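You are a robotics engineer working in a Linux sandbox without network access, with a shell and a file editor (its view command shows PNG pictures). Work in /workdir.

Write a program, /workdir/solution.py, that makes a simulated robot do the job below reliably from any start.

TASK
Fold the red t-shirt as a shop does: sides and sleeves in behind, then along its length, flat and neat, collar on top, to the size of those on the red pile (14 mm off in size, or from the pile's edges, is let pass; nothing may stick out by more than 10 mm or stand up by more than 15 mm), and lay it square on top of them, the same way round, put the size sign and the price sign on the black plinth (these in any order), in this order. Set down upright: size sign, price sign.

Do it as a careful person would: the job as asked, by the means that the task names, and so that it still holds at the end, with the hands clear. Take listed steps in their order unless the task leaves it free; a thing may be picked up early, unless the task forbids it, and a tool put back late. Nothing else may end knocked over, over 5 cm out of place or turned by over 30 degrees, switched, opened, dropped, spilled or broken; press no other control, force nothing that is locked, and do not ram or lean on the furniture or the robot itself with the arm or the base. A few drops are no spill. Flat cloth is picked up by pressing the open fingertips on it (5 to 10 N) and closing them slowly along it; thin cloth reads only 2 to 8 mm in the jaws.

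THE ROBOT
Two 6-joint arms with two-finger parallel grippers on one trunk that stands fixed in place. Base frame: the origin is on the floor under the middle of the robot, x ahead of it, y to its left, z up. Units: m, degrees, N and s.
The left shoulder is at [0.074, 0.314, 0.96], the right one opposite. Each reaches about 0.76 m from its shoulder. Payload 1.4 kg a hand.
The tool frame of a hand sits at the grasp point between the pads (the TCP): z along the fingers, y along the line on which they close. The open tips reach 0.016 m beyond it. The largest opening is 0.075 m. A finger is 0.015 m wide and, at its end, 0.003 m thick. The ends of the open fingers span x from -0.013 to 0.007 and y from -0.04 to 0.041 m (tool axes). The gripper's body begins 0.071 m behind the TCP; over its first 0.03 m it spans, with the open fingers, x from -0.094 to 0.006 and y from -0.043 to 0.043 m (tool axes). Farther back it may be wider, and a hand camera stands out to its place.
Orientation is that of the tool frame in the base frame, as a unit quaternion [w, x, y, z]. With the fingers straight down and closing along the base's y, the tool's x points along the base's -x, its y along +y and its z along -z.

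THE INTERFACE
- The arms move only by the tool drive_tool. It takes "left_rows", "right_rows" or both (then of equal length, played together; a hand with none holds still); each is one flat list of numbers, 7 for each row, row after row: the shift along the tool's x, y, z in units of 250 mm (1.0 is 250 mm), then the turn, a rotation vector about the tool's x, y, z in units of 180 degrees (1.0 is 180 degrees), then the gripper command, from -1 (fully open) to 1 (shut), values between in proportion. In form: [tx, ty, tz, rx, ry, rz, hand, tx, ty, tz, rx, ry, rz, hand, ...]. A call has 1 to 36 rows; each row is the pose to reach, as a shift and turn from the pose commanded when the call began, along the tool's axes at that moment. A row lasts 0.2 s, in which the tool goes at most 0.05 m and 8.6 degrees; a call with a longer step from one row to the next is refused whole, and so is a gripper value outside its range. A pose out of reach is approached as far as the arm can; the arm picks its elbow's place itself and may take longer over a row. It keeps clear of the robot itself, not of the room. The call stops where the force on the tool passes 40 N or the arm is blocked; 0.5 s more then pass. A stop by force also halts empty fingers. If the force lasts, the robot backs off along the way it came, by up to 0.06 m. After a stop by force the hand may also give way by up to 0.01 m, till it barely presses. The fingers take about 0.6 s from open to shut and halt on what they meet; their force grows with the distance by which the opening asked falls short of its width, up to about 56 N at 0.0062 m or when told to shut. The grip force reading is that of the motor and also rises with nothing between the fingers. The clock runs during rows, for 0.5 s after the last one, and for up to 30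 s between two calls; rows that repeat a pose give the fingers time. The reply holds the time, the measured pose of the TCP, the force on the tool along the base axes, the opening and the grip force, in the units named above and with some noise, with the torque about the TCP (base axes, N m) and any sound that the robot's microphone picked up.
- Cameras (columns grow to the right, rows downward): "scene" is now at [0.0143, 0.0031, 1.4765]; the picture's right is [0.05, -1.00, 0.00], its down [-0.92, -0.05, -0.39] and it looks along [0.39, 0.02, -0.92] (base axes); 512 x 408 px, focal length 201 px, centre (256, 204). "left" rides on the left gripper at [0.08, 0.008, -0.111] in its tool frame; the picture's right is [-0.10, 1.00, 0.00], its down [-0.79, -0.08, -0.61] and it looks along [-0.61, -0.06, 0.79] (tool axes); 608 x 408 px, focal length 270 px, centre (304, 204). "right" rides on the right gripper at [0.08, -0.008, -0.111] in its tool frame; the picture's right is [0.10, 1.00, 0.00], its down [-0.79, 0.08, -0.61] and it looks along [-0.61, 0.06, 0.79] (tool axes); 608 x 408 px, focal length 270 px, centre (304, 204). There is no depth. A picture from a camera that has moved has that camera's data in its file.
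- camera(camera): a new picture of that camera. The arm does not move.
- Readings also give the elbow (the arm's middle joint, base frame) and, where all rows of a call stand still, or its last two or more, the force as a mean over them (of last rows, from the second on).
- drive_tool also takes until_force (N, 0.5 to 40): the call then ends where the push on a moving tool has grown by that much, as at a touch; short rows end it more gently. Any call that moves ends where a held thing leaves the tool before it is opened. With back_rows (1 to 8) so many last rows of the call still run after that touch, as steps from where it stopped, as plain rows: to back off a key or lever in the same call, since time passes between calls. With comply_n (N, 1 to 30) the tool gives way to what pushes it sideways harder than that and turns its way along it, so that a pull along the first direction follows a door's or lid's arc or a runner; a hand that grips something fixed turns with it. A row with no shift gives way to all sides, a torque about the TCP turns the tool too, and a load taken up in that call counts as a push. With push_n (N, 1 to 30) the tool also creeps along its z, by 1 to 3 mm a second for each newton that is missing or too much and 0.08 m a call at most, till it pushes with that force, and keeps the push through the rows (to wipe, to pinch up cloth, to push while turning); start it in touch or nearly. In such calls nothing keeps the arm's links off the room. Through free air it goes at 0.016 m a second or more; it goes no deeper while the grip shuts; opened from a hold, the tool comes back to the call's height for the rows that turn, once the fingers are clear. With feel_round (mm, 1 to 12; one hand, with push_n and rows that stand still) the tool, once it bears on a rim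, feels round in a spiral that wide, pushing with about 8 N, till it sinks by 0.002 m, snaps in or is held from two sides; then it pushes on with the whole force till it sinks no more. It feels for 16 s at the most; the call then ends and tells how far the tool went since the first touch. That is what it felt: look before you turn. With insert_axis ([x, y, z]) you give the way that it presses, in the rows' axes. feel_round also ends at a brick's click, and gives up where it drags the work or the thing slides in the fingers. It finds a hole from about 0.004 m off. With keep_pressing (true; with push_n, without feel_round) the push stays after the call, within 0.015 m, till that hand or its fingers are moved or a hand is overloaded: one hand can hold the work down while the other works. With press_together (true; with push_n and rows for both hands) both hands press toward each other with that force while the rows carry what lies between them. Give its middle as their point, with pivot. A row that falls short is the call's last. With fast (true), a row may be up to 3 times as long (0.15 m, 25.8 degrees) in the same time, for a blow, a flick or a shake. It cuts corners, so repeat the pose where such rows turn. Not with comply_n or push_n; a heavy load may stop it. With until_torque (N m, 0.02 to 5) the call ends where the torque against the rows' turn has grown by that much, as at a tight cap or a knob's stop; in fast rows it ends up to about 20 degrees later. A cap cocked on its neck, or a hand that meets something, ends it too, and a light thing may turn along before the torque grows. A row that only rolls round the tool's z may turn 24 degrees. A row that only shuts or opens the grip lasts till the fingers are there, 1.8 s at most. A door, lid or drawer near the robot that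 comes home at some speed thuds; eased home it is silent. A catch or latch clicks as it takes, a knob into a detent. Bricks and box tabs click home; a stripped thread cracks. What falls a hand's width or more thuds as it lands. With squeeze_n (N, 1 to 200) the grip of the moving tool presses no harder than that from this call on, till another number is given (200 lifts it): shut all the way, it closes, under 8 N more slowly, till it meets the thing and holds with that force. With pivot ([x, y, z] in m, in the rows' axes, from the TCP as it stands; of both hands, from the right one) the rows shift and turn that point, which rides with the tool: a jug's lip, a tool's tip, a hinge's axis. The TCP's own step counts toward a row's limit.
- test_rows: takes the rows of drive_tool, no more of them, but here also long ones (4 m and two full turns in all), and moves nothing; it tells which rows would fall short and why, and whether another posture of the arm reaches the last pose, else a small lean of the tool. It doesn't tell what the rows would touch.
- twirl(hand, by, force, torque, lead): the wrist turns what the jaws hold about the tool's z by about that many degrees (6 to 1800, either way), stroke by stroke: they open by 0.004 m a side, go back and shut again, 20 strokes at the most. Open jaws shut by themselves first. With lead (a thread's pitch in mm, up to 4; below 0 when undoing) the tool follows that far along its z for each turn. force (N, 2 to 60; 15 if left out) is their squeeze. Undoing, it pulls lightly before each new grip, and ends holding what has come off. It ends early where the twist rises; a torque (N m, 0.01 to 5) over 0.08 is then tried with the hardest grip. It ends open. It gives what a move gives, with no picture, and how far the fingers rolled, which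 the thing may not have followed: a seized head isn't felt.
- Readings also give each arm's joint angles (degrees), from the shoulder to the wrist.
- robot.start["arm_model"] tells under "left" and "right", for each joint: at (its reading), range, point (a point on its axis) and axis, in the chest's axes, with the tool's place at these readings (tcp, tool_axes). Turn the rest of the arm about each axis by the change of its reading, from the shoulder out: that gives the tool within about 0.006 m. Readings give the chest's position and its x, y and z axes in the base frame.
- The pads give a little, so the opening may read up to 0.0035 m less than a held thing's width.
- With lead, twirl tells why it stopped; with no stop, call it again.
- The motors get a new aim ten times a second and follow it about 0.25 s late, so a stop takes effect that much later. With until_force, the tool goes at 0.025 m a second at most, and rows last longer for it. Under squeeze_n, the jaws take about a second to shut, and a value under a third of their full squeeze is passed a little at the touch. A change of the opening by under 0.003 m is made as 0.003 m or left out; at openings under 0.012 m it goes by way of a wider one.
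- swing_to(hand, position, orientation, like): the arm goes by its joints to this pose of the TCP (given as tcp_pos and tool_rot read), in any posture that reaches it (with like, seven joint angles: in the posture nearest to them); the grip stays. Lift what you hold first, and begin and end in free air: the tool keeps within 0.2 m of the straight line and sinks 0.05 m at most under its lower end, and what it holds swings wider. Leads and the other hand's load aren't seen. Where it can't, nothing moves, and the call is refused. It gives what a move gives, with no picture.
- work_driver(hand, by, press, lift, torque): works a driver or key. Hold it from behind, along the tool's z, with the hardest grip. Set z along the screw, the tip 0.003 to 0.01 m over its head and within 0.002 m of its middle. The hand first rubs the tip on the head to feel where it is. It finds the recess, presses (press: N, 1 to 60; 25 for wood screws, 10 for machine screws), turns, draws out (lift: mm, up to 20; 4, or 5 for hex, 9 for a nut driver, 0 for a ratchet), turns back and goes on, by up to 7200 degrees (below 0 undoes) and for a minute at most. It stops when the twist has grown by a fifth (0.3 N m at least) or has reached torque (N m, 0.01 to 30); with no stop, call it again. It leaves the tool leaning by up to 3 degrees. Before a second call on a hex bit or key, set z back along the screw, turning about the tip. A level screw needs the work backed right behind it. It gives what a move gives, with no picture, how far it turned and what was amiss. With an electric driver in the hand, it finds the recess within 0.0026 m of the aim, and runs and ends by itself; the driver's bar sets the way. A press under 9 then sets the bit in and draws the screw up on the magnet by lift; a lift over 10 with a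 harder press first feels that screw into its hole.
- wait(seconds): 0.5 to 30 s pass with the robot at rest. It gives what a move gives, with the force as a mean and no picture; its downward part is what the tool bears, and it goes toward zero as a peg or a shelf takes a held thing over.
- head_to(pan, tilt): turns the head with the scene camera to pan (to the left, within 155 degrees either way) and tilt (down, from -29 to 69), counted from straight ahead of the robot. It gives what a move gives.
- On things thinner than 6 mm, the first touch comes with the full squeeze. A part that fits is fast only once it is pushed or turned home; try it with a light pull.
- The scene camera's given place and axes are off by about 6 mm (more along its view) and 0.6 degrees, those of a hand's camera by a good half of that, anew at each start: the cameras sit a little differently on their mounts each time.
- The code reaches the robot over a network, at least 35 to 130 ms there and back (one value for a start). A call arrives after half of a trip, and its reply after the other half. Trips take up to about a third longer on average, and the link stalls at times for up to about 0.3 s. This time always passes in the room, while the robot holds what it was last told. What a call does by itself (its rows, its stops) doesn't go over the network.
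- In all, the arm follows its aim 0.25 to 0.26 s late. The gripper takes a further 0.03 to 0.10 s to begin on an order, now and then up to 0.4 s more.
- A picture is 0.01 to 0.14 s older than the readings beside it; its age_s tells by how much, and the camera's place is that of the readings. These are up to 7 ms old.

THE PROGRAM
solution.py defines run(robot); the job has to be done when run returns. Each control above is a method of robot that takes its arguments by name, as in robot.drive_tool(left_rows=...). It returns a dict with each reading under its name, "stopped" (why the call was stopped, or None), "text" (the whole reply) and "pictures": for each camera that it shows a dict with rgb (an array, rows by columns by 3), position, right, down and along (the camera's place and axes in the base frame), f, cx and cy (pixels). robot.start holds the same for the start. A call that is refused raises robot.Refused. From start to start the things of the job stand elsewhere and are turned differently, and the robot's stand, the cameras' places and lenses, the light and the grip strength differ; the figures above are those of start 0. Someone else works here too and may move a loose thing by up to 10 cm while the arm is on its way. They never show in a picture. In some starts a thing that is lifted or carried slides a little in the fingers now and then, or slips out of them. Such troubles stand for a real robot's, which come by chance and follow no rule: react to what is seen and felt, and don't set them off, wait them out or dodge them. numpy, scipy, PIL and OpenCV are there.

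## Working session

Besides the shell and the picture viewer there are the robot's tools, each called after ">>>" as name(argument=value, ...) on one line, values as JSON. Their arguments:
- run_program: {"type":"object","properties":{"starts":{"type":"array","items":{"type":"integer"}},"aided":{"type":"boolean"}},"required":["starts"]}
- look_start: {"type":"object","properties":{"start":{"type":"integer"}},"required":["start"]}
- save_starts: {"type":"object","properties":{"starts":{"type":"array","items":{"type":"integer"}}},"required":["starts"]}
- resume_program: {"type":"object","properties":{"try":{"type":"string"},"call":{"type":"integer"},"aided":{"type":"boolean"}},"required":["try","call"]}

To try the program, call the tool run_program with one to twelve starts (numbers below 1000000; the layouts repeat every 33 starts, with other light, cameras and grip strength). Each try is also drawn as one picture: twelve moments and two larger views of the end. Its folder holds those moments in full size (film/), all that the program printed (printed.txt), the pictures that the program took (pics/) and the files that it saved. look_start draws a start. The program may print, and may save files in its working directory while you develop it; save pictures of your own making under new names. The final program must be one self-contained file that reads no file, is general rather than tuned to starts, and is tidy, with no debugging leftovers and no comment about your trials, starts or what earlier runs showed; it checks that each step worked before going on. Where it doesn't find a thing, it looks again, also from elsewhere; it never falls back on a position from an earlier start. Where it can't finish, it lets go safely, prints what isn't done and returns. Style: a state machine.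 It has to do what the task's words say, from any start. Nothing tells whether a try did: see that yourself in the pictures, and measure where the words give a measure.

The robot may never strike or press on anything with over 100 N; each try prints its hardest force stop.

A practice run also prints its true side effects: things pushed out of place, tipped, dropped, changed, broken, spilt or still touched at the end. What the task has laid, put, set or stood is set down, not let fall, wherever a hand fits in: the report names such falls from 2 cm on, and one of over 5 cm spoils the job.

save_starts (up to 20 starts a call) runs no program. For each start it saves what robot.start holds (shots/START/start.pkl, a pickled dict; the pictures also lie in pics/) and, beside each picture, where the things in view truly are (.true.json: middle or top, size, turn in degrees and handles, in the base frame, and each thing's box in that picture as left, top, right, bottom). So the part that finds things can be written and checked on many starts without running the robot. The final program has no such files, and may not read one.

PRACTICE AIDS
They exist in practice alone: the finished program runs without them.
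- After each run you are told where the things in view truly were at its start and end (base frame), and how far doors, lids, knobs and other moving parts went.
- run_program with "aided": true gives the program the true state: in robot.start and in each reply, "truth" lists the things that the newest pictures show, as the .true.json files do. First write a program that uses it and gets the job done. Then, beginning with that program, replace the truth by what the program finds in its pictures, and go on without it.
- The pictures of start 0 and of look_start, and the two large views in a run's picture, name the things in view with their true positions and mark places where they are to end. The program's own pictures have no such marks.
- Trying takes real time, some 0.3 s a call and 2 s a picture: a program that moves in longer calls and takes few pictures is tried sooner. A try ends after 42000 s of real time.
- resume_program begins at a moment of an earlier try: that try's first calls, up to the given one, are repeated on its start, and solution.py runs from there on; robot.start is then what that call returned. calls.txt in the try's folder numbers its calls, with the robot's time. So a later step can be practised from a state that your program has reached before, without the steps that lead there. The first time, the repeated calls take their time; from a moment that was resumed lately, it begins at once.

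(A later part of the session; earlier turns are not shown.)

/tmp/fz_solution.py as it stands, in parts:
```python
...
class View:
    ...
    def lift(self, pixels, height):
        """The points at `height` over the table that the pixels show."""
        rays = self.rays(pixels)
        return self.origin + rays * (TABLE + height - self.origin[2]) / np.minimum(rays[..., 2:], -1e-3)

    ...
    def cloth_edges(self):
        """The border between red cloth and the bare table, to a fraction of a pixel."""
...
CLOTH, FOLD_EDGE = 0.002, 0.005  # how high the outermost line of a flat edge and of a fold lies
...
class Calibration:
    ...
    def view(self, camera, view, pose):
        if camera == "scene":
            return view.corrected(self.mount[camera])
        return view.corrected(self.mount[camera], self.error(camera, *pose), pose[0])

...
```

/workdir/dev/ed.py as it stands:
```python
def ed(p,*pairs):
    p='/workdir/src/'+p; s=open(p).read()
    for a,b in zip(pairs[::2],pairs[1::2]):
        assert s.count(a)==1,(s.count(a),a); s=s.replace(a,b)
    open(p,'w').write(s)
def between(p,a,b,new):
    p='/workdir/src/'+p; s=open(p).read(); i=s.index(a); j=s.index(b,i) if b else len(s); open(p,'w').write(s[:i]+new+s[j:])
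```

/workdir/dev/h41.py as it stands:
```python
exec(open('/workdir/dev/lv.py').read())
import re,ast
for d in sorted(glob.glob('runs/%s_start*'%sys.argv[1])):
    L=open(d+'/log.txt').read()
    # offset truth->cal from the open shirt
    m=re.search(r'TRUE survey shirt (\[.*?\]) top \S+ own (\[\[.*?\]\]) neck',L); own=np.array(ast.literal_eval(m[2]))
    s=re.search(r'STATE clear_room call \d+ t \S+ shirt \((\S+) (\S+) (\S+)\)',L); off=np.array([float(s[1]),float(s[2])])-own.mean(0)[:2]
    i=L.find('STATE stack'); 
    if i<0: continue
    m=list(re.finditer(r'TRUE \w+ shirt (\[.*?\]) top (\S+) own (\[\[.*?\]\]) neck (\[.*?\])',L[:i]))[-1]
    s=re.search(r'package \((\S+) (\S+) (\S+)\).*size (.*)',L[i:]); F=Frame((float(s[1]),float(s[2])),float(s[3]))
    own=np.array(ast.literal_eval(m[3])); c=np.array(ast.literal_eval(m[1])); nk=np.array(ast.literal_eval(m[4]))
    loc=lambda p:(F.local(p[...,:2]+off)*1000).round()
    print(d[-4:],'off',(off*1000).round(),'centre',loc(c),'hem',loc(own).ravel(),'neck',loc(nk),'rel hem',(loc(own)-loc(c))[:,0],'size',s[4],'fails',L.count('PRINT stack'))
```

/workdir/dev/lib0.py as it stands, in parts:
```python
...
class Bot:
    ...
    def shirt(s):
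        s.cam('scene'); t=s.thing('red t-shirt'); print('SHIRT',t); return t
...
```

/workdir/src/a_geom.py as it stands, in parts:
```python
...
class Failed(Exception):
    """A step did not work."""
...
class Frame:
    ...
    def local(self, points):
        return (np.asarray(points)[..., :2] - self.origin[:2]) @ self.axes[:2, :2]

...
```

View /workdir/dev/m.png

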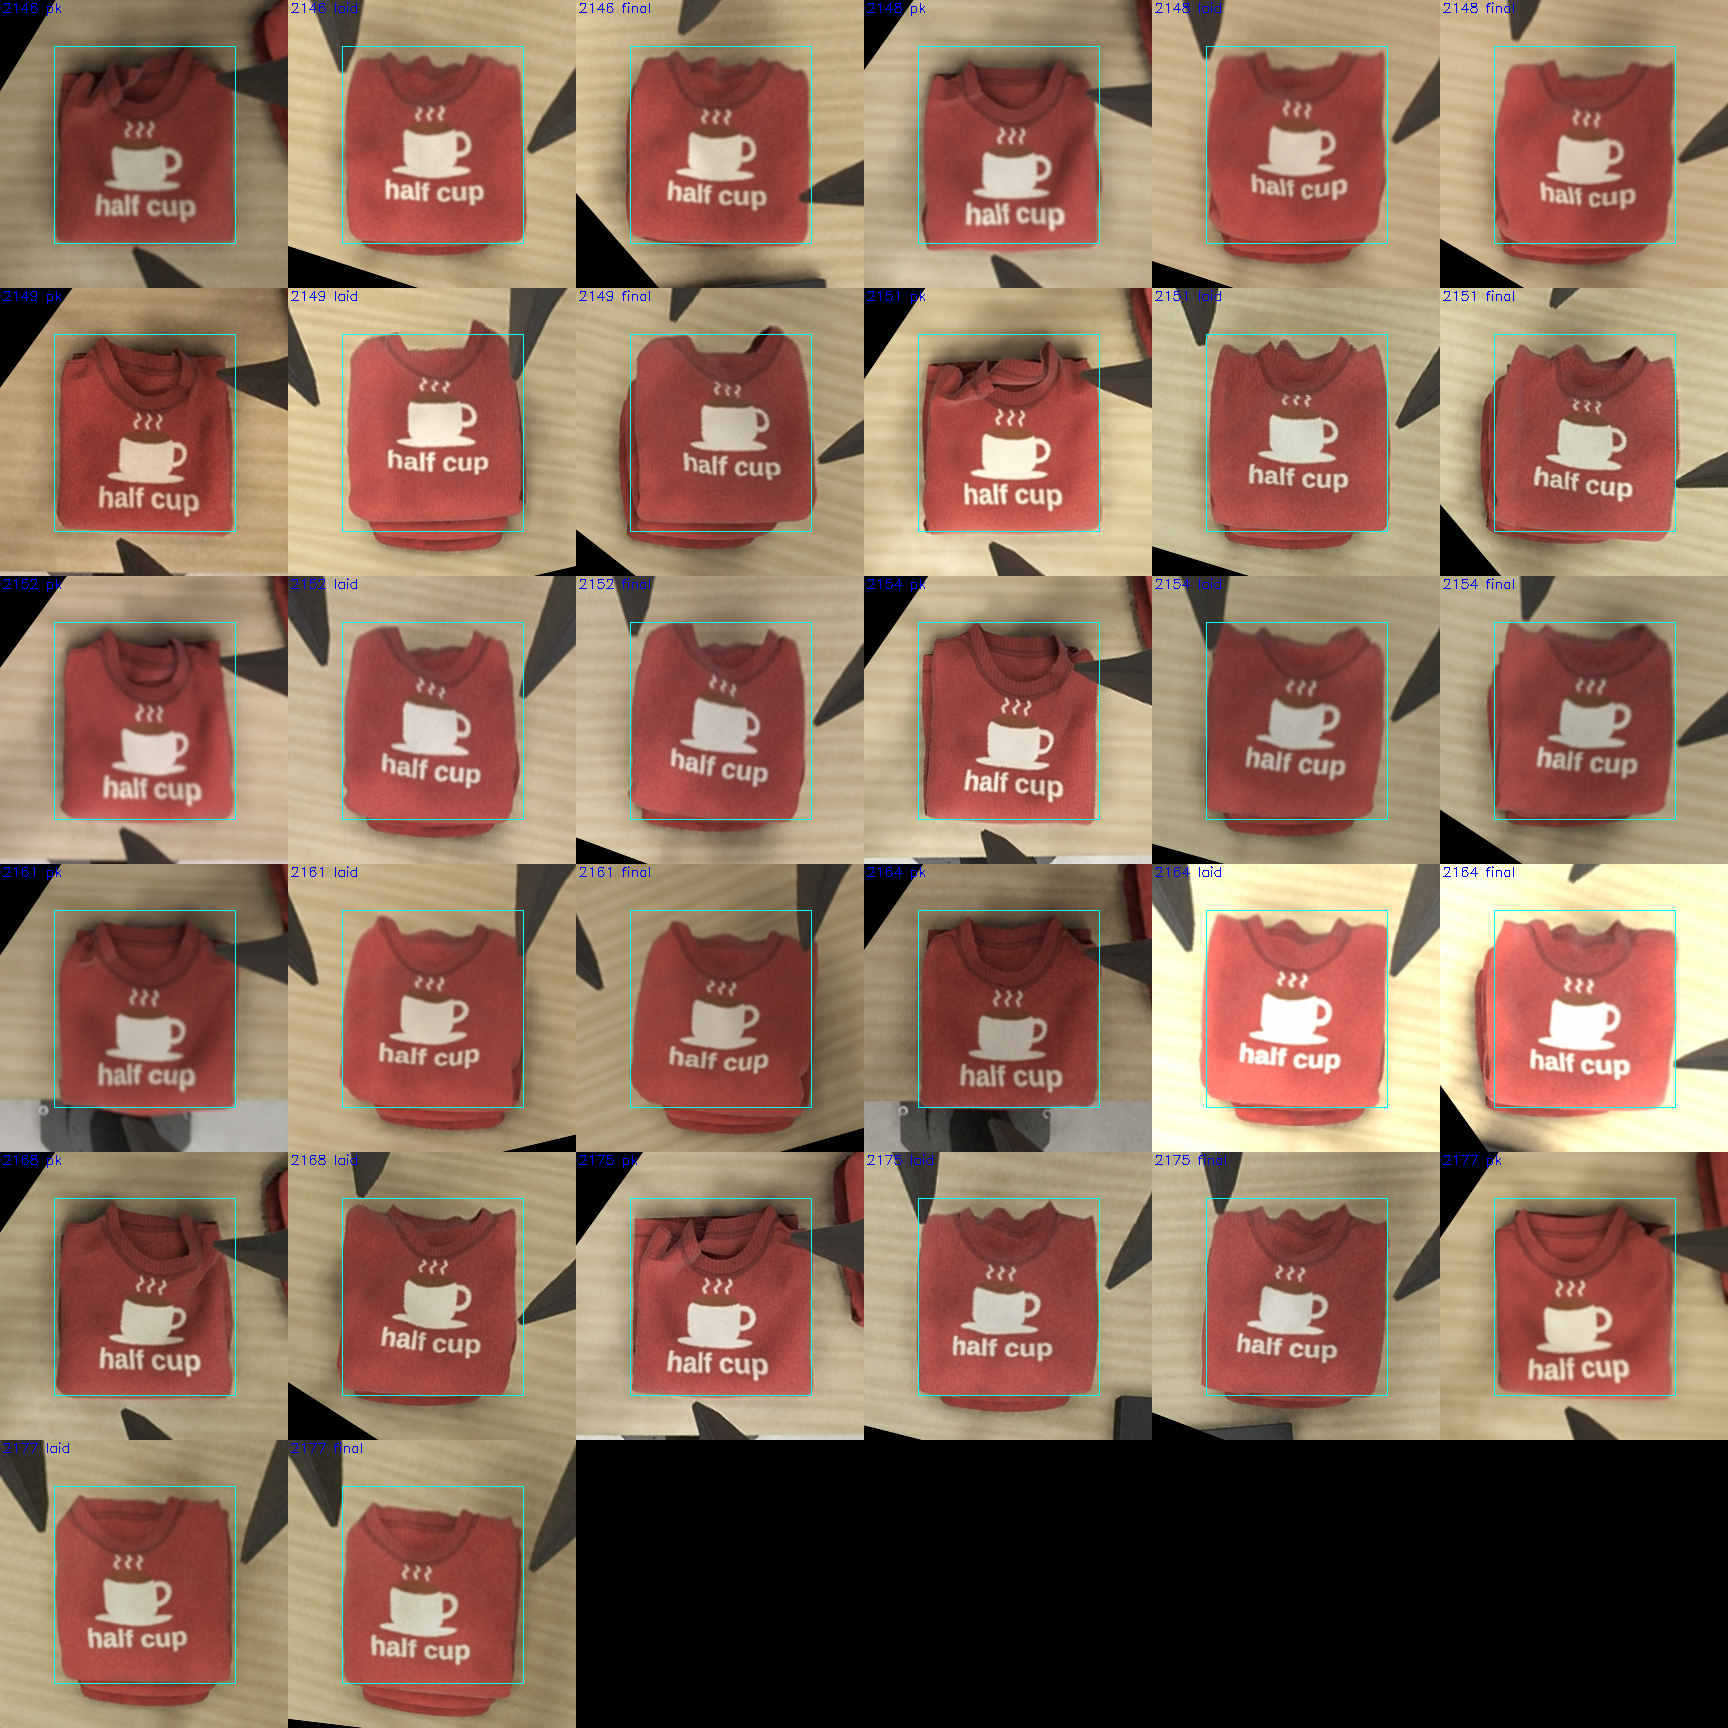

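```bash
cd /workdir; diff old/src054/e_cloth.py old/src055/e_cloth.py | head -60; python3 dev/h41.py 054; python3 dev/h34.py 054 laid,final 6 0.9; cat dev/h34.py
```

```text
75c75
< LENGTH_FOLD = 0.167  # how far from the hem the cross fold is laid
---
> LENGTH_FOLD = 0.165  # how far from the hem the cross fold is laid
78c78
< LAY_GRIP, LAY_OPENING, HANG = (0.042, 0.053), 0.046, 0.18
---
> LAY_GRIP, LAY_OPENING = (0.029, 0.053), 0.058
80,82c80,85
< LAY_SCOOP = 9  # the lean that puts the outer finger on the table while the inner one is on all the layers
< HOLDS_PACKAGE = 0.003
< LAY_PATH = ((-0.16, 0.18), (-0.15, 0.15), (-0.105, 0.115), (-0.055, 0.07), (-0.02, 0.035), (0, 0.018))
---
> LAY_SCOOP = 7.5  # the lean that puts the outer finger on the table while the inner one is on all the layers
> HOLDS_PACKAGE = 0.0025
> 
> # The ways of the hands, ahead and up, that lift the package till it hangs and that lay it down again.
> LIFT_PATH = ((-0.002, 0.02), (-0.007, 0.05), (-0.022, 0.082), (-0.04, 0.12), (-0.07, 0.155), (-0.11, 0.17))
> LAY_PATH = ((-0.146, 0.167), (-0.137, 0.137), (-0.096, 0.106), (-0.05, 0.065), (-0.018, 0.034), (0, 0.018))
226c229
<     places = np.array([[package.at(u, SIGN[hand] * v) for u in (0.035, 0.045, 0.055)] for v in (0.02, 0.035, 0.05)])
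---
>     places = np.array([[package.at(u, SIGN[hand] * v) for u in (0.025, 0.035, 0.045)] for v in (0.02, 0.035, 0.05)])
236,241c239,241
< 
<     def arcs(*angles):
<         return {hand: [lay_pose(hand, package, held[hand] - 0.11 * (1 - np.cos(angle)), v + 0.002, HANG * np.sin(angle),
<                                 LAY_SCOOP * np.cos(angle)) for angle in np.radians(angles)] for hand in HANDS}
< 
<     arms.follow(arcs(15, 30), speed=0.1)
---
>     paths = {hand: [lay_pose(hand, package, held[hand] + ahead, v + 0.002, z, LAY_SCOOP * (z < 0.1))
>                     for ahead, z in LIFT_PATH] for hand in HANDS}
>     arms.follow({hand: path[:3] for hand, path in paths.items()}, speed=0.1)
243c243
<         arms.follow(arcs(15, 6), speed=0.1)
---
>         arms.follow({hand: path[1::-1] for hand, path in paths.items()}, speed=0.1)
246c246
<     carry(arms, arcs(45, 60, 75, 90), 0.1)
---
>     carry(arms, {hand: path[3:] for hand, path in paths.items()}, 0.1)
252c252
<     paths = {hand: [lay_pose(hand, pile, u + 0.008 + back, LAY_GRIP[1] + 0.002, PILE_TOP + z) for back, z in LAY_PATH]
---
>     paths = {hand: [lay_pose(hand, pile, u + 0.007 + ahead, LAY_GRIP[1] + 0.002, PILE_TOP + z) for ahead, z in LAY_PATH]
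257c257
<     arms.shift({hand: 0.04 * pile.axes[:, 0] + 0.006 * UP for hand in HANDS}, speed=0.05)
---
>     arms.shift({hand: 0.05 * pile.axes[:, 0] + 0.006 * UP for hand in HANDS}, speed=0.05)
261,265c261,265
< def pat_down(arms, pile):
<     """Presses the bulges out of the side folds of the shirt on the pile."""
<     arms.grip(HANDS, LAY_OPENING)
<     for u in (0.005, -0.048):
<         arms.follow({hand: [lay_pose(hand, pile, u, 0.058, PILE_TOP + z) for z in (0.05, 0.004, 0.004, 0.05)]
---
> def pat_down(arms, pile, places=((0.047, 0.05), (0.003, 0.058), (-0.048, 0.058))):
>     """Presses the bulges out of the collar and the folds of the shirt on the pile."""
>     arms.grip(HANDS, 0.046)
2112 off [-3. -1.] centre [-8.  2.] hem [ 66.   8.  56. -24.] neck [75.  0.] rel hem [74. 64.] size [170. 167.] fails 0
2114 off [ 3. -1.] centre [-9. -0.] hem [ 70.  16.  59. -18.] neck [71. -8.] rel hem [79. 68.] size [166. 158.] fails 0
2117 off [0. 1.] centre [-10.   1.] hem [59. 28. 52. -7.] neck [77. -4.] rel hem [69. 62.] size [170. 160.] fails 0
2120 off [-14.  -4.] centre [-12.   2.] hem [ 62.  11.  44. -24.] neck [73. -1.] rel hem [74. 56.] size [166. 173.] fails 0
2125 off [-7. -3.] centre [-14.   4.] hem [ 60.   6.  50. -27.] neck [69. 14.] rel hem [74. 64.] size [165. 170.] fails 0
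2128 off [-9. -6.] centre [-12.   1.] hem [ 58.  -1.  52. -16.] neck [71.  5.] rel hem [70. 64.] size [168. 162.] fails 4
2131 off [-16.  -1.] centre [-11.  -1.] hem [ 65.  15.  61. -25.] neck [74. -2.] rel hem [76. 72.] size [167. 161.] fails 0
2132 off [-3. -3.] centre [-5. -0.] hem [ 68.  14.  71. -35.] neck [64. -6.] rel hem [73. 76.] size [163. 163.] fails 4
2135 off [13.  3.] centre [-11.   4.] hem [ 58.  11.  66. -37.] neck [75. -2.] rel hem [69. 77.] size [171. 168.] fails 0
2138 off [-3.  3.] centre [-15.   3.] hem [ 57.  22.  66. -33.] neck [69. 12.] rel hem [72. 81.] size [165. 165.] fails 0
2139 off [ 0. -2.] centre [-12.   3.] hem [ 62.  20.  59. -27.] neck [73. 10.] rel hem [74. 71.] size [169. 161.] fails 0
2144 off [ 6. -4.] centre [-15.   4.] hem [ 57.  19.  47. -22.] neck [69. 18.] rel hem [72. 62.] size [166. 157.] fails 2
exec(open('/workdir/dev/lv.py').read())
import re
# h34 RUN names cols res [starts]
ims=[]; box=CORNERS*(0.089,0.0815); names=sys.argv[2].split(','); res=float(sys.argv[4])/1000
for d in sorted(glob.glob('runs/%s_start*/'%sys.argv[1])):
    n=d.split('start')[-1][:-1]
    if len(sys.argv)>5 and n not in sys.argv[5:]: continue
    L=open(d+'log.txt').read()
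    for name in names:
        if name.endswith('side'):
            for f in glob.glob(d+'v*_%s_?.png'%name): k=int(0.26/res); ims.append(cv2.resize(cv2.imread(f)[:300,150:450],(k,k),interpolation=cv2.INTER_AREA))
            continue
        for m in re.findall(r'pic (v\d+_%stop_\w)\nMEAS \w+ \((\S+) (\S+) (\S+)\)'%name,L):
            F=Frame((float(m[1]),float(m[2])),float(m[3])); im=ortho(lv(d+m[0]+'.png'),F,0.012 if name.startswith('pk') else 0.052,res=res,polys=[box]); cv2.putText(im,n+' '+name,(2,12),0,0.45,(255,0,0),1); ims.append(im)
show(ims,int(sys.argv[3]))
```

View /workdir/dev/m.png

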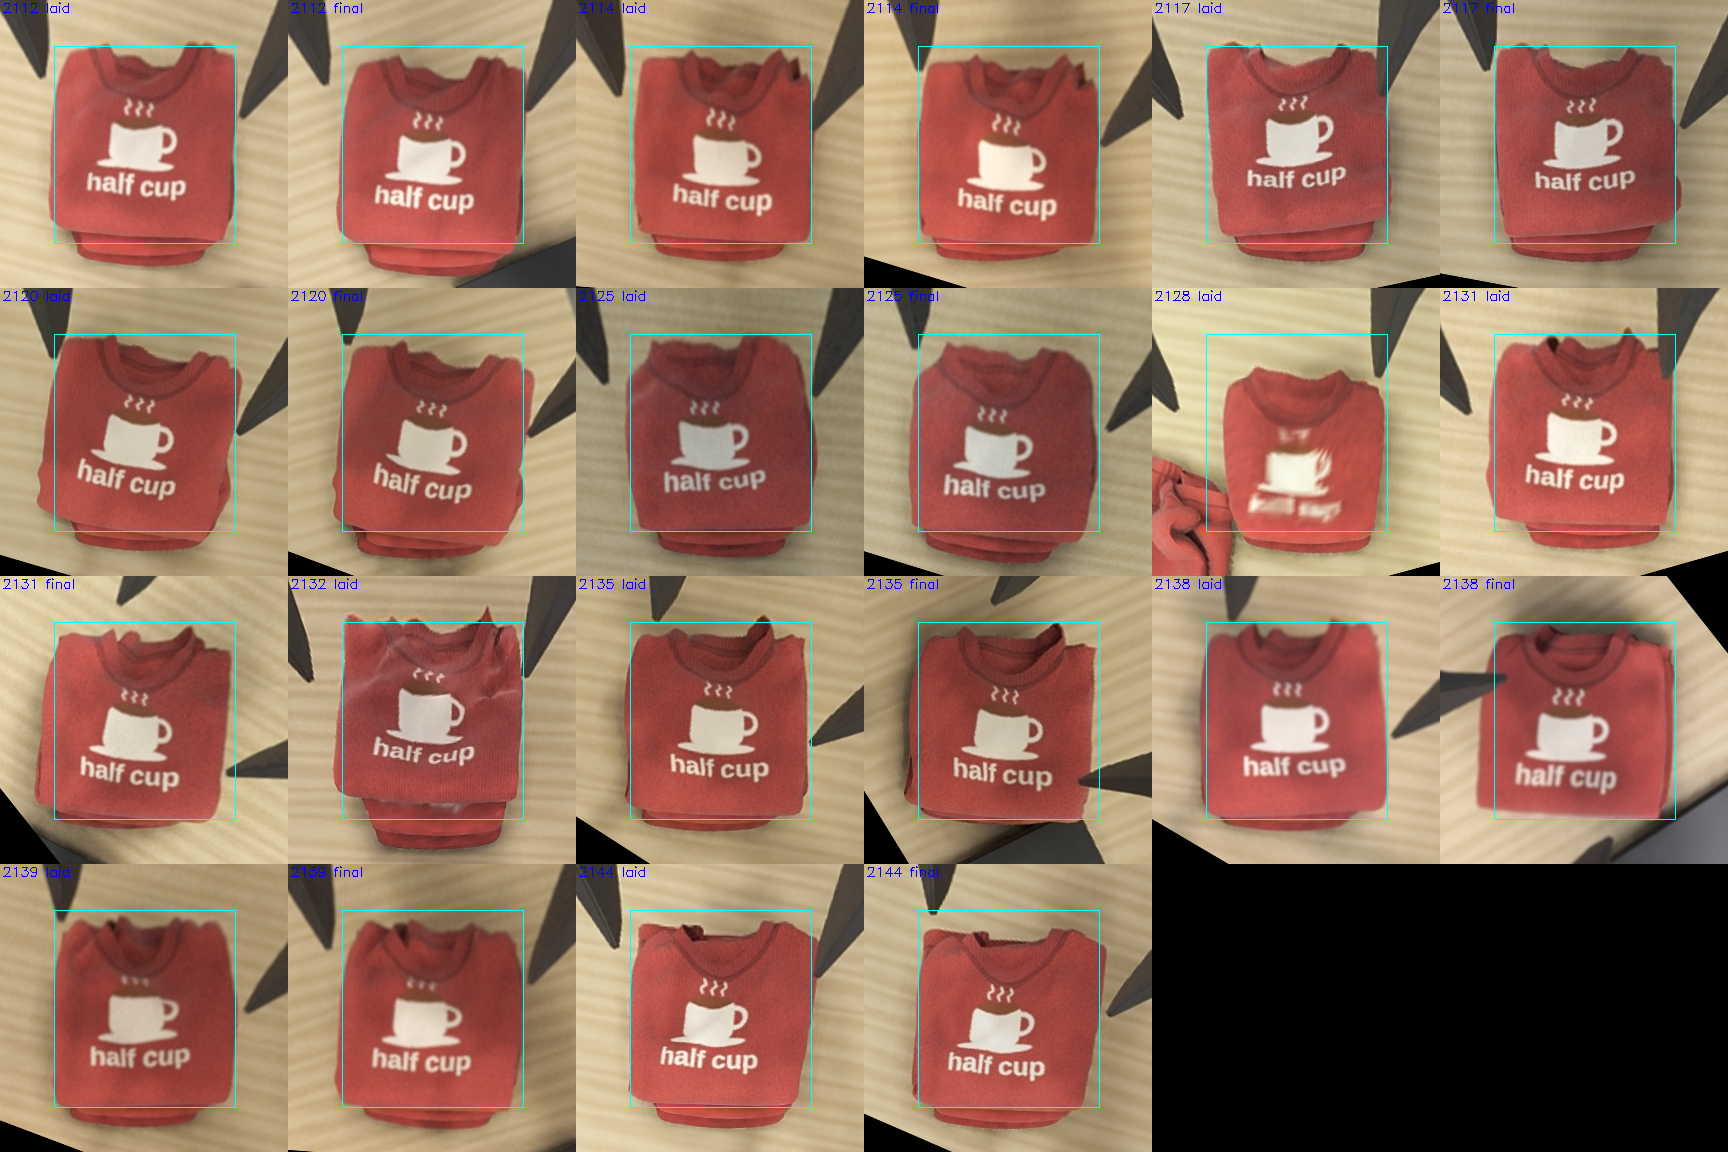

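```bash
cd /workdir; for s in 2149 2161 2148; do echo == $s; awk '/STATE stack/,/STATE flatten/' runs/055_start$s/log.txt | grep '#' | tail -10 | cut -c1-150; done; ls runs/055_start2149 | head -80 | tr '\n' ' '
```

```text
== 2149
  #190 t=403.9 l n=13 tip=[460.  -86.  207.8] d=[ 2. -1.  1.] z=[ 0.08 -0.6  -0.8 ] F=[7.1, -7.5, 2.4] w=5.3 gf=57.3 wall=2416   
  #190 t=403.9 r n=13 tip=[ 472.1 -190.5  207.6] d=[-1.  3.  1.] z=[-0.07  0.5  -0.86] F=[-8.2, 0.0, -3.1] w=5.9 gf=40.9 wall=2416   
  #191 t=407.5 l n=15 tip=[600.4 -66.5  60.1] d=[-2. -1.  2.] z=[ 0.24 -0.71 -0.67] F=[2.7, -2.7, 0.4] w=5.3 gf=56.4 wall=2521   
  #191 t=407.5 r n=15 tip=[ 613.2 -172.1   57.3] d=[-4.  2. -1.] z=[ 0.11  0.54 -0.83] F=[-14.4, -0.3, 1.5] w=5.9 gf=40.5 wall=2521   
  #192 t=413.8 l n=2 tip=[602.5 -66.   57.5] d=[-1. -1. -0.] z=[ 0.25 -0.7  -0.66] F=[5.7, -3.4, 0.7] w=30.4 gf=0.0 wall=2675   
  #192 t=413.8 r n=2 tip=[ 612.1 -171.9   57.5] d=[-5.  2. -0.] z=[ 0.11  0.54 -0.83] F=[4.8, 0.7, 0.1] w=29.7 gf=0.1 wall=2675   
  #193 t=415.6 l n=6 tip=[651.3 -59.1  63.7] d=[-1. -0. -0.] z=[ 0.35 -0.76 -0.55] F=[10.0, -5.9, -2.4] w=30.4 gf=0.1 wall=2713   
  #193 t=415.6 r n=6 tip=[ 667.2 -167.1   63.5] d=[-0.  1. -0.] z=[ 0.27  0.57 -0.78] F=[3.6, 0.0, 0.0] w=29.7 gf=0.1 wall=2713   
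  #194 t=416.6 l n=2 tip=[651.5 -61.4  98.2] d=[-1. -3. -2.] z=[ 0.35 -0.76 -0.54] F=[-2.2, 0.9, -1.3] w=30.4 gf=0.1 wall=2728   
  #194 t=416.6 r n=2 tip=[ 667.8 -166.8   98.7] d=[ 1.  1. -2.] z=[ 0.3   0.58 -0.76] F=[-2.6, -0.5, -1.5] w=29.7 gf=0.0 wall=2728   
== 2161
  #201 t=417.0 l n=13 tip=[451.4 -78.1 207.8] d=[ 0. -1.  1.] z=[ 0.06 -0.59 -0.81] F=[-9.5, 6.6, -4.2] w=3.6 gf=60.2 wall=2207   
  #201 t=417.0 r n=13 tip=[ 464.8 -185.5  206.2] d=[-2.  1. -1.] z=[-0.06  0.5  -0.87] F=[-5.5, -0.2, -2.2] w=5.0 gf=38.9 wall=2207   
  #202 t=420.8 l n=15 tip=[592.9 -59.6  57.8] d=[-3. -1. -0.] z=[ 0.22 -0.69 -0.69] F=[12.8, -6.8, -2.0] w=3.6 gf=60.1 wall=2302   
  #202 t=420.8 r n=15 tip=[ 609.5 -167.3   58.3] d=[-2.  0.  0.] z=[ 0.1   0.54 -0.84] F=[3.2, 1.2, 0.5] w=5.0 gf=37.9 wall=2302   
  #203 t=421.9 l n=2 tip=[595.2 -60.3  59.8] d=[-1. -2.  2.] z=[ 0.22 -0.69 -0.69] F=[-5.3, 2.6, -0.3] w=29.5 gf=0.1 wall=2329   
  #203 t=421.9 r n=2 tip=[ 610.9 -167.8   56.8] d=[-1. -0. -1.] z=[ 0.11  0.54 -0.84] F=[6.9, 1.0, 0.0] w=30.0 gf=0.0 wall=2329   
  #204 t=423.8 l n=6 tip=[644.6 -52.3  64.7] d=[-1. -0.  1.] z=[ 0.33 -0.74 -0.58] F=[10.3, -5.0, -1.8] w=29.5 gf=0.0 wall=2365   
  #204 t=423.8 r n=6 tip=[ 661.7 -161.4   64.5] d=[ 0. -0.  1.] z=[ 0.26  0.57 -0.78] F=[-12.8, -0.4, -0.7] w=30.0 gf=0.0 wall=2365   
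  #205 t=424.8 l n=2 tip=[645.  -52.2  96.6] d=[-1. -0. -3.] z=[ 0.34 -0.75 -0.57] F=[-8.2, 3.6, -1.3] w=29.5 gf=0.1 wall=2378   
  #205 t=424.8 r n=2 tip=[ 661.8 -160.1   98.3] d=[ 0.  1. -1.] z=[ 0.28  0.58 -0.77] F=[3.6, 0.9, -0.9] w=30.0 gf=0.2 wall=2378   
== 2148
  #187 t=397.7 l n=13 tip=[422.9 -84.4 208.4] d=[ 0. -2.  1.] z=[ 0.09 -0.59 -0.8 ] F=[-3.5, 3.3, -2.3] w=5.1 gf=50.6 wall=2245   
  #187 t=397.7 r n=13 tip=[ 437.7 -191.8  207.4] d=[-1. -1.  0.] z=[-0.08  0.49 -0.87] F=[-5.7, 0.3, -2.1] w=6.3 gf=36.7 wall=2245   
  #188 t=401.4 l n=15 tip=[566.2 -60.   60.4] d=[-1. -0.  2.] z=[ 0.17 -0.64 -0.75] F=[-11.7, 4.8, -0.4] w=5.1 gf=50.2 wall=2333   
  #188 t=401.4 r n=15 tip=[ 580.  -168.4   57.7] d=[-3. -0. -0.] z=[-0.    0.52 -0.86] F=[-8.3, -0.2, 0.0] w=6.3 gf=36.5 wall=2333   
  #189 t=407.6 l n=2 tip=[565.8 -61.9  62.2] d=[-1. -2.  4.] z=[ 0.16 -0.64 -0.75] F=[-6.2, 2.9, 0.6] w=30.0 gf=0.0 wall=2448   
  #189 t=407.6 r n=2 tip=[ 582.3 -169.    58.6] d=[-1. -1.  1.] z=[ 0.01  0.52 -0.85] F=[-5.9, 0.4, 0.4] w=30.3 gf=0.0 wall=2448   
  #190 t=409.5 l n=6 tip=[616.7 -51.4  65.7] d=[0. 0. 2.] z=[ 0.28 -0.7  -0.66] F=[-9.7, 4.6, -0.4] w=30.0 gf=0.1 wall=2481   
  #190 t=409.5 r n=6 tip=[ 632.5 -161.3   64.4] d=[ 0. -1.  0.] z=[ 0.17  0.55 -0.82] F=[-11.3, -0.4, 0.9] w=30.3 gf=0.1 wall=2481   
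  #191 t=410.5 l n=2 tip=[616.5 -50.7  97.7] d=[ 0.  1. -1.] z=[ 0.29 -0.71 -0.65] F=[-0.9, -0.1, -1.2] w=30.0 gf=0.0 wall=2494   
  #191 t=410.5 r n=2 tip=[ 632.2 -160.2   97.1] d=[-0.  0. -3.] z=[ 0.19  0.56 -0.81] F=[4.0, -0.6, -1.5] w=30.3 gf=0.0 wall=2494   
calls.txt film film.png log.txt pics printed.txt solution.py states.json v01_survey_s.json v01_survey_s.png v02_survey_s.json v02_survey_s.png v03_survey_s.json v03_survey_s.png v04_survey_s.json v04_survey_s.png v05_survey_s.json v05_survey_s.png v06_clear_room_s.json v06_clear_room_s.png v07_clear_room_s.json v07_clear_room_s.png v08_clear_room_l.json v08_clear_room_l.png v09_clear_room_s.json v09_clear_room_s.png v10_clear_room_s.json v10_clear_room_s.png v11_centre_shirt_s.json v11_centre_shirt_s.png v12_centre_shirt_s.json v12_centre_shirt_s.png v13_fold_hem_corner_s.json v13_fold_hem_corner_s.png v14_fold_side_s.json v14_fold_side_s.png v15_fold_hem_corner_s.json v15_fold_hem_corner_s.png v16_fold_side_s.json v16_fold_side_s.png v17_turn_round_s.json v17_turn_round_s.png v18_turn_round_s.json v18_turn_round_s.png v19_turn_round_s.json v19_turn_round_s.png v20_fold_length_s.json v20_fold_length_s.png v21_line_up_s.json v21_line_up_s.png v22_line_up_s.json v22_line_up_s.png v23_line_up_s.json v23_line_up_s.png v24_fetch_pile_s.json v24_fetch_pile_s.png v25_fetch_pile_s.json v25_fetch_pile_s.png v26_pktop_l.json v26_pktop_l.png v27_stack_s.json v27_stack_s.png v28_stack_l.json v28_stack_l.png v29_stack_r.json v29_stack_r.png v30_flatten_s.json v30_flatten_s.png v31_laidtop_r.json v31_laidtop_r.png v32_return_pile_s.json v32_return_pile_s.png v33_return_pile_s.json v33_return_pile_s.png v34_finaltop_r.json v34_finaltop_r.png v35_finalside_r.json v35_finalside_r.png v36_place_signs_s.json v36_place_signs_s.png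 
```

```bash
cd /workdir; cp -r src old/src056pre; cat dev/fake.py | head -120; cat src/c_cal.py
```

```text
"""dry run of solution.py against a kinematic stand-in (checks script errors, reach and row limits only)"""
import os,sys,pickle,shutil
sys.path.insert(0,'/workdir/dev')
import lay as LAY
k=int(sys.argv[1]); d='/tmp/fake_start%d'%k; shutil.rmtree(d,ignore_errors=True); os.makedirs(d); os.chdir(d)
exec(open(os.environ.get('SOL','/workdir/solution.py')).read())
D=LAY.lay(k); cv=lambda f:Frame(f.origin,f.yaw); SG={n:sign_block(cv(f)) for n,f in D['signs'].items()}; W=[0.003]
class Fake:
    class Refused(Exception): pass
    def __init__(s):
        s.start=pickle.load(open('/workdir/shots/%d/start.pkl'%(k%33),'rb')); s.t=0; s.cmd={}; s.pose={}; s.w={h:0.075 for h in HANDS}
        for h in HANDS:
            w,x,y,z=s.start[h+'_tool_rot']; s.pose[h]=(np.array(s.start[h+'_tcp_pos']),Rotation.from_quat([x,y,z,w]).as_matrix())
    def r(s):
        o=dict(t=round(s.t,1),stopped=None,text='',pictures={})
        for h in HANDS:
            x,y,z,w=Rotation.from_matrix(s.pose[h][1]).as_quat()
            o.update({h+'_tcp_pos':s.pose[h][0].tolist(),h+'_tool_rot':[w,x,y,z],h+'_force':[0,0,0],h+'_gripper_width':s.w[h],h+'_finger_force':0})
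        return o
    def wait(s,seconds): s.t+=seconds; return s.r()
    def head_to(s,**k): return s.r()
    def camera(s,camera): o=s.r(); o['pictures'][camera]=s.start['pictures'][camera]; return o
    def drive_tool(s,**kw):
        n=set()
        for h in HANDS:
            if h+'_rows' in kw:
                rows=np.array(kw[h+'_rows']).reshape(-1,7); n.add(len(rows)); p0,R0=s.cmd.get(h,s.pose[h]); p,R=p0,R0; assert len(rows)<=36
                for r in rows:
                    p2,R2=p0+R0@r[:3]*0.25,R0@exp_turn(r[3:6]*np.pi)
                    m=3 if kw.get('fast') else 1; assert np.linalg.norm(p2-p)<=0.05*m and np.degrees(np.linalg.norm(log_turn(R.T@R2)))<=8.6*m,'row too long'
                    P=Posture(h,p2,R2)
                    if P.slack<0.003 or np.any(np.abs(P.joints)>(145,116,172,88,80,117)): log('UNREACHABLE',STATE[0],h,p2,P.joints.round(0),P.slack)
                    p,R=p2,R2
                s.cmd[h]=s.pose[h]=(p,R); s.w[h]=max((1-rows[-1,6])/2*0.075,W[0])
        for h in HANDS:
            p,R=s.pose[h]; z=J[0].arms.tip(h,(p,R))[0][2] if J else 9; s.pose[h]=(p+UP*max(0,TABLE-z),R)
        assert len(n)==1; s.t+=0.5+0.2*n.pop(); return s.r()
J=[]
def survey(self):
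    J.append(self); self.park(); self.shirt=cv(D['shirt']); self.pile=cv(D['pile']); self.plinth=cv(D['plinth']); self.edge=D['edge']+0.003
    self.table=np.array([(self.edge,0.55),(0.9,0.55),(0.9,-0.7),(self.edge,-0.7)]); self.choose_spot(); log('spot',fr(self.spot)); return self.clear_room
Job.survey=survey
Arms.look=lambda s,c:None
Job.find_shirt=Job.find_package=Job.find_pile=lambda *a,**k:None
Job.locate_sign=lambda s,v,n:SG[n]
find_plinth=lambda *a:cv(D['plinth'])
find_sleeve=lambda v,shirt,s:shirt.moved(*SHOULDER*(1,s),s*15).moved(*-SHOULDER*(1,s))
shoulder_corner=lambda v,strip,s:strip.at(0.33,0.064*s)
def block_edges(view,frame,polygon,top):
    a=np.linspace(0,1,30)[:,None,None]; return frame.world((polygon+(np.roll(polygon,-1,0)-polygon)*a).reshape(-1,2))
_m=move_sign
def move_sign(arms,sign,grip,goal,route):
    W[0]=grip.span; _m(arms,sign,grip,goal,route); W[0]=0.003
    SG[min(SG,key=lambda n:SG[n].frame.distance(sign.frame))]=goal
if os.path.exists('/workdir/dev/fake2.py'): exec(open('/workdir/dev/fake2.py').read())
def setup(job): pass
run(Fake()); LOG.close()
L=open('log.txt').read().split('\n'); _print(k,'\n'.join([x[:170] for x in L if x.startswith(('UNREACH',))][:2]+[x[:170] for x in L if x.startswith(('  MOVE','END'))][-int(sys.argv[2]):]))
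if any('CRASH' in x for x in L): _print('\n'.join(L[-12:]))

# ---------------------------------------------------------------- calibration

ARM_MEAN = np.r_[0, -0.02, 0.005, 0, 0, 0, 0.014, 0.004, 0.008, 0.003, 0, 0, 0]
ARM_SPREAD = np.r_[0.012, 0.012, 0.012, 0.04, 0.04, 0.06, 0.006, 0.005, 0.005, 0.003, 0.003, 0.003, 0.006]
MOUNT_SPREAD = np.r_[0.004, 0.004, 0.006, 0.006, 0.006, 0.006]
FINGER_ENDS = np.array([(0.006, -0.039, 0.0155), (0.006, 0.039, 0.0155)])


def mount_model(view, about):
    """How a camera's shift and turn on its mount move the view, as a shift of `about` and a turn."""
    return np.block([[view.axes, np.cross(view.axes.T, about - view.origin).T], [np.zeros((3, 3)), view.axes]])


def survey_poses(hand, shirt, count):
    """Poses from which the hand's camera sees the shirt, chosen to show the arm's errors best."""
    rng = np.random.default_rng(0)
    candidates = []
    for _ in range(1500):
        rot = attitude(rng.uniform(-130, 130), rng.uniform(-15, 45), rng.uniform(-30, 30))
        aim = shirt.at(rng.uniform(0.08, 0.22), rng.uniform(-0.06, 0.06))
        pos = aim - rot @ (vec(-0.35, 0, 0.94) * rng.uniform(0.2, 0.34) + HAND_CAMERA)
        posture = Posture(hand, pos, rot)
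        if posture.reachable(0.02) and pos[2] > TABLE + 0.12 and min(pos[0], posture.cuff[0]) > 0.24:
            candidates.append((posture, posture.error_model() / vec(2, 2, 2, 8, 8, 8)[:, None] * 1000))
    if len(candidates) < count:
        raise Failed(f"the {hand} hand can't get a view of the t-shirt")
    known, chosen = np.diag(ARM_SPREAD**-2), []
    for _ in range(count):
        gains = [np.linalg.slogdet(known + model.T @ model)[1] for _, model in candidates]
        posture, model = candidates.pop(int(np.argmax(gains)))
        known += model.T @ model
        chosen.append(posture)
    return sorted(chosen, key=lambda posture: posture.joints[5] * -SIGN[hand])


def find_finger_ends(views, expected):
    """The pixels of the open fingers' ends: the top of what stays dark in all the views."""
    still = np.percentile([view.rgb.max(-1) for view in views], 85, axis=0)
    found = []
    for column, row in np.round(expected).astype(int):
        patch = still[row - 30:row + 40, column - 25:column + 26]
        labels, _ = ndimage.label(patch < (patch.min() + np.median(patch[:10])) / 2)
        rows, columns = np.nonzero(labels == np.bincount(labels[labels > 0]).argmax())
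        found.append((column - 25 + columns[rows <= rows.min() + 1].mean(), row - 30 + rows.min() - 0.5))
    return np.array(found)


class Calibration:
    """Where hands and cameras truly are, given the readings."""

    def __init__(self):
        self.arm = {hand: ARM_MEAN.copy() for hand in HANDS}
        self.mount = {camera: np.zeros(6) for camera in HANDS + ("scene",)}

    def error(self, hand, pos, rot):
        return Posture(hand, pos, rot).error_model() @ self.arm[hand]

    def to_true(self, hand, pos, rot):
        error = self.error(hand, pos, rot)
        return pos + error[:3], exp_turn(error[3:]) @ rot

    def to_read(self, hand, pos, rot):
        read = pos, rot
        for _ in range(3):
            error = self.error(hand, *read)
            read = pos - error[:3], exp_turn(-error[3:]) @ rot
        return read

    def view(self, camera, view, pose):
        if camera == "scene":
            return view.corrected(self.mount[camera])
        return view.corrected(self.mount[camera], self.error(camera, *pose), pose[0])

    def fit(self, shots, shirt):
        """Adjusts all errors till every shot (camera, view, pose) shows the open shirt in one place.

        Gives the shirt's frame and the share of each shot's edge points that fit.
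        """
        blocks = [self.arm["left"], self.mount["left"], self.arm["right"], self.mount["right"], self.mount["scene"]]
        columns = {"left": np.arange(19), "right": np.arange(19, 38), "scene": np.arange(38, 44)}
        mean = np.r_[ARM_MEAN, np.zeros(6), ARM_MEAN, np.zeros(12)]
        spread = np.r_[ARM_SPREAD, MOUNT_SPREAD, ARM_SPREAD, MOUNT_SPREAD, 0.015, 0.015, 0.02, 0.012, 0.012, 0.012]
        edges = [view.cloth_edges() for _, view, _ in shots]
        edges = [e[::len(e) // 250 + 1] for e in edges]
        fingers = {}
        for hand in HANDS:
            own = [shot for shot in shots if shot[0] == hand]
            _, view, (pos, rot) = own[0]
            ends = pos + FINGER_ENDS @ rot.T
            fingers[hand] = view, ends, find_finger_ends([shot[1] for shot in own], view.project(ends))

        for scale in (20, 15, 10, 6, 4, 2, 1.5, 1, 0.7, 0.7, 0.7, 0.7):
            normal = np.diag(np.r_[spread**-2, 1, 1, 1])
            pull = np.r_[(mean - np.concatenate(blocks)) / spread**2, 0, 0, 0]
            shares = []
            for (camera, raw, pose), pixels in zip(shots, edges):
                view = self.view(camera, raw, pose)
                points = view.lift(pixels, CLOTH)
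                local = shirt.local(points)
                offset, outward, distance = polygon_offsets(local, SHIRT)
                rays = points - view.origin
                slope = outward @ shirt.axes[:, :2].T
                slope[:, 2] = -(slope * rays).sum(1) / rays[:, 2]
                about = view.origin if pose is None else pose[0]
                model = mount_model(view, about)
                if pose is not None:
                    model = np.hstack([Posture(camera, *pose).error_model(), model])
                rows = np.zeros((len(points), 47))
                rows[:, columns[camera]] = np.hstack([slope, np.cross(points - about, slope)]) @ model
                rows[:, 44:] = np.column_stack([-outward, outward[:, 0] * local[:, 1] - outward[:, 1] * local[:, 0]])
                per_metre = view.focal / (rays @ view.axes[:, 2]) / np.linalg.norm(slope, axis=1)
                near = (distance < 0.04) & off_cuffs(local)
                weight = 0.1 * near * per_metre**2 / (1 + (offset * per_metre / scale) ** 2)
                normal += rows.T @ (rows * weight[:, None])
                pull -= rows.T @ (weight * offset)
                shares.append((distance < 0.004).sum() / max(near.sum(), 30))
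            for hand, (raw, ends, pixels) in fingers.items():
                miss = (raw.corrected(self.mount[hand]).project(ends) - pixels).ravel()
                rows = np.zeros((4, 47))
                for k, nudge in enumerate(np.eye(6) * 1e-4):
                    nudged = (raw.corrected(self.mount[hand] + nudge).project(ends) - pixels).ravel()
                    rows[:, columns[hand][13 + k]] = (nudged - miss) / 1e-4
                weight = 1 / (1 + (np.abs(miss).max() / (3 * scale + 3)) ** 2)
                normal += weight * rows.T @ rows
                pull -= weight * rows.T @ miss
            step = np.linalg.solve(normal, pull)
            for block, change in zip(blocks, np.split(step, (13, 19, 32, 38, 44))):
                block += change
            shirt = shirt.moved(step[44], step[45], np.degrees(step[46]))
        return shirt, np.array(shares)
```

```bash
cd /workdir; cat dev/fake2.py | head -60; cat dev/lv.py; python3 - <<'E'
exec(open('/workdir/dev/ed.py').read())
between('src/e_cloth.py','def side_profile','def quarter_turn','''def side_reach(view, shirt, sign, length):
    """How far a side of the shirt reaches out from its middle, over this length from the hem."""
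    u, v = (shirt.local(view.lift(view.cloth_edges(), FOLD_EDGE)) * (1, sign)).T
    v = v[(u > 0.008) & (u < length) & (v > 0.03) & (v < 0.16)]
    if len(v) < 3:
        raise Failed("a side of the t-shirt is hidden")
    return np.percentile(v, 90)


''')
E
cat dev/ed.py; grep -n "def side_reach" -A12 src/e_cloth.py
```

```text
find_block=lambda view,poly,top,near=None:near
hem_left_behind=lambda *a:False
_q=quarter_turn
def quarter_turn(arms,strip,goal):
    _q(arms,strip,goal); L=STRIP_LENGTH/2
    J[0].shirt=strip.moved(L,0).towards(goal.moved(L,0),0.5).moved(0,0,-2).moved(-L,0) if goal.yaw-strip.yaw>110 else goal.moved(L,0,-float(os.environ.get('LAG',4))).moved(-L,0)

stands_upright=lambda *a:True
if k>=33:
    rng=np.random.default_rng(k); off=rng.normal(0,1,2)*(0.01,0.005)
    mv=lambda f,s=0.002,a=1.5:Frame(f.origin[:2]+off+rng.normal(0,s,2),f.yaw+rng.normal(0,a))
    for n in ('shirt','pile','plinth'): D[n]=mv(D[n])
    D['edge']+=off[0]; SG={n:sign_block(mv(b.frame)) for n,b in SG.items()}
    _sv=Job.survey
    def survey(self):
        fs=sorted(glob.glob('/workdir/runs/05[045]_start*/states.json')); self.arms.calibration.__dict__.update(dec(json.load(open(fs[rng.integers(len(fs))]))[-1]['cal']))
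        r=_sv(self); y=D['plinth'].origin[1]; self.table=np.array([(self.edge,y+0.985),(self.edge+0.7,y+0.985),(self.edge+0.7,y-0.31),(self.edge,y-0.31)]); return r
    Job.survey=survey
    def slide_pile(self,goal,stances):
        push,stroke=plan_push(self.pile,goal,stances,[Block(self.plinth,PLINTH,PLINTH_TOP)]); push_pile(self.arms,*stroke)
        lean=abs(stroke[2][2][1][0,2]); self.pile=push.end.moved(rng.normal(0.018*lean,0.007),rng.normal(0,0.003),rng.normal(0,5))
    Job.slide_pile=slide_pile
    when=[rng.integers(0,8)]
    _bs=Job.bring_sign
    def bring_sign(self,hand,name,signs,goals):
        when[0]-=1
        while when[0]==-1:
            a=rng.uniform(0,7); b=sign_block(Frame(SG[name].frame.origin[:2]+rng.uniform(0.03,0.1)*vec(np.cos(a),np.sin(a)),SG[name].frame.yaw+rng.uniform(-30,30)))
            if inside(b.outline,self.table).min()>0.015 and all(gap(b.outline,o.outline)>0.02 for n,o in SG.items() if n!=name): SG[name]=b; log('  MOVED',fr(b.frame)); break
        return _bs(self,hand,name,signs,goals)
    Job.bring_sign=bring_sign
import json,glob,os,sys
src=''.join(open(f).read() for f in sorted(glob.glob('/workdir/src/[a-x]_*.py')))
exec(src)
np.set_printoptions(precision=4,suppress=True,linewidth=170)
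def lv(f):
    c=json.load(open(f[:-4]+'.json')); c['rgb']=cv2.imread(f)[:,:,::-1].copy(); return View(c)
def fr(F): return '(%.4f %.4f %.1f)'%(F.origin[0],F.origin[1],F.yaw)
def ortho(view,F,z,half=0.13,res=0.0007,pts=(),polys=()):
    n=int(2*half/res); a=half-np.arange(n)*res; U,V=np.meshgrid(a,a,indexing='ij')
    P=F.origin+np.stack([U,V,np.full_like(U,z)],-1)@F.axes.T
    im=view.sample(view.rgb[:,:,::-1].copy(),P)
    px=lambda l:np.round((half-np.asarray(l)[...,::-1])/res).astype(np.int32)
    for p in polys: cv2.polylines(im,[px(p)],True,(255,255,0),1)
    for p in pts: cv2.circle(im,tuple(map(int,px(p))),1,(0,255,0),-1)
    return im
sys.path.insert(0,'/workdir/dev')
from mont import mont
def show(ims,cols): cv2.imwrite('/workdir/dev/m.png',mont(ims,cols))
def ed(p,*pairs):
    p='/workdir/src/'+p; s=open(p).read()
    for a,b in zip(pairs[::2],pairs[1::2]):
        assert s.count(a)==1,(s.count(a),a); s=s.replace(a,b)
    open(p,'w').write(s)
def between(p,a,b,new):
    p='/workdir/src/'+p; s=open(p).read(); i=s.index(a); j=s.index(b,i) if b else len(s); open(p,'w').write(s[:i]+new+s[j:])Traceback (most recent call last):
  File "<stdin>", line 2, in <module>
  File "<string>", line 7, in between
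FileNotFoundError: [Errno 2] No such file or directory: '/workdir/src/src/e_cloth.py'
```

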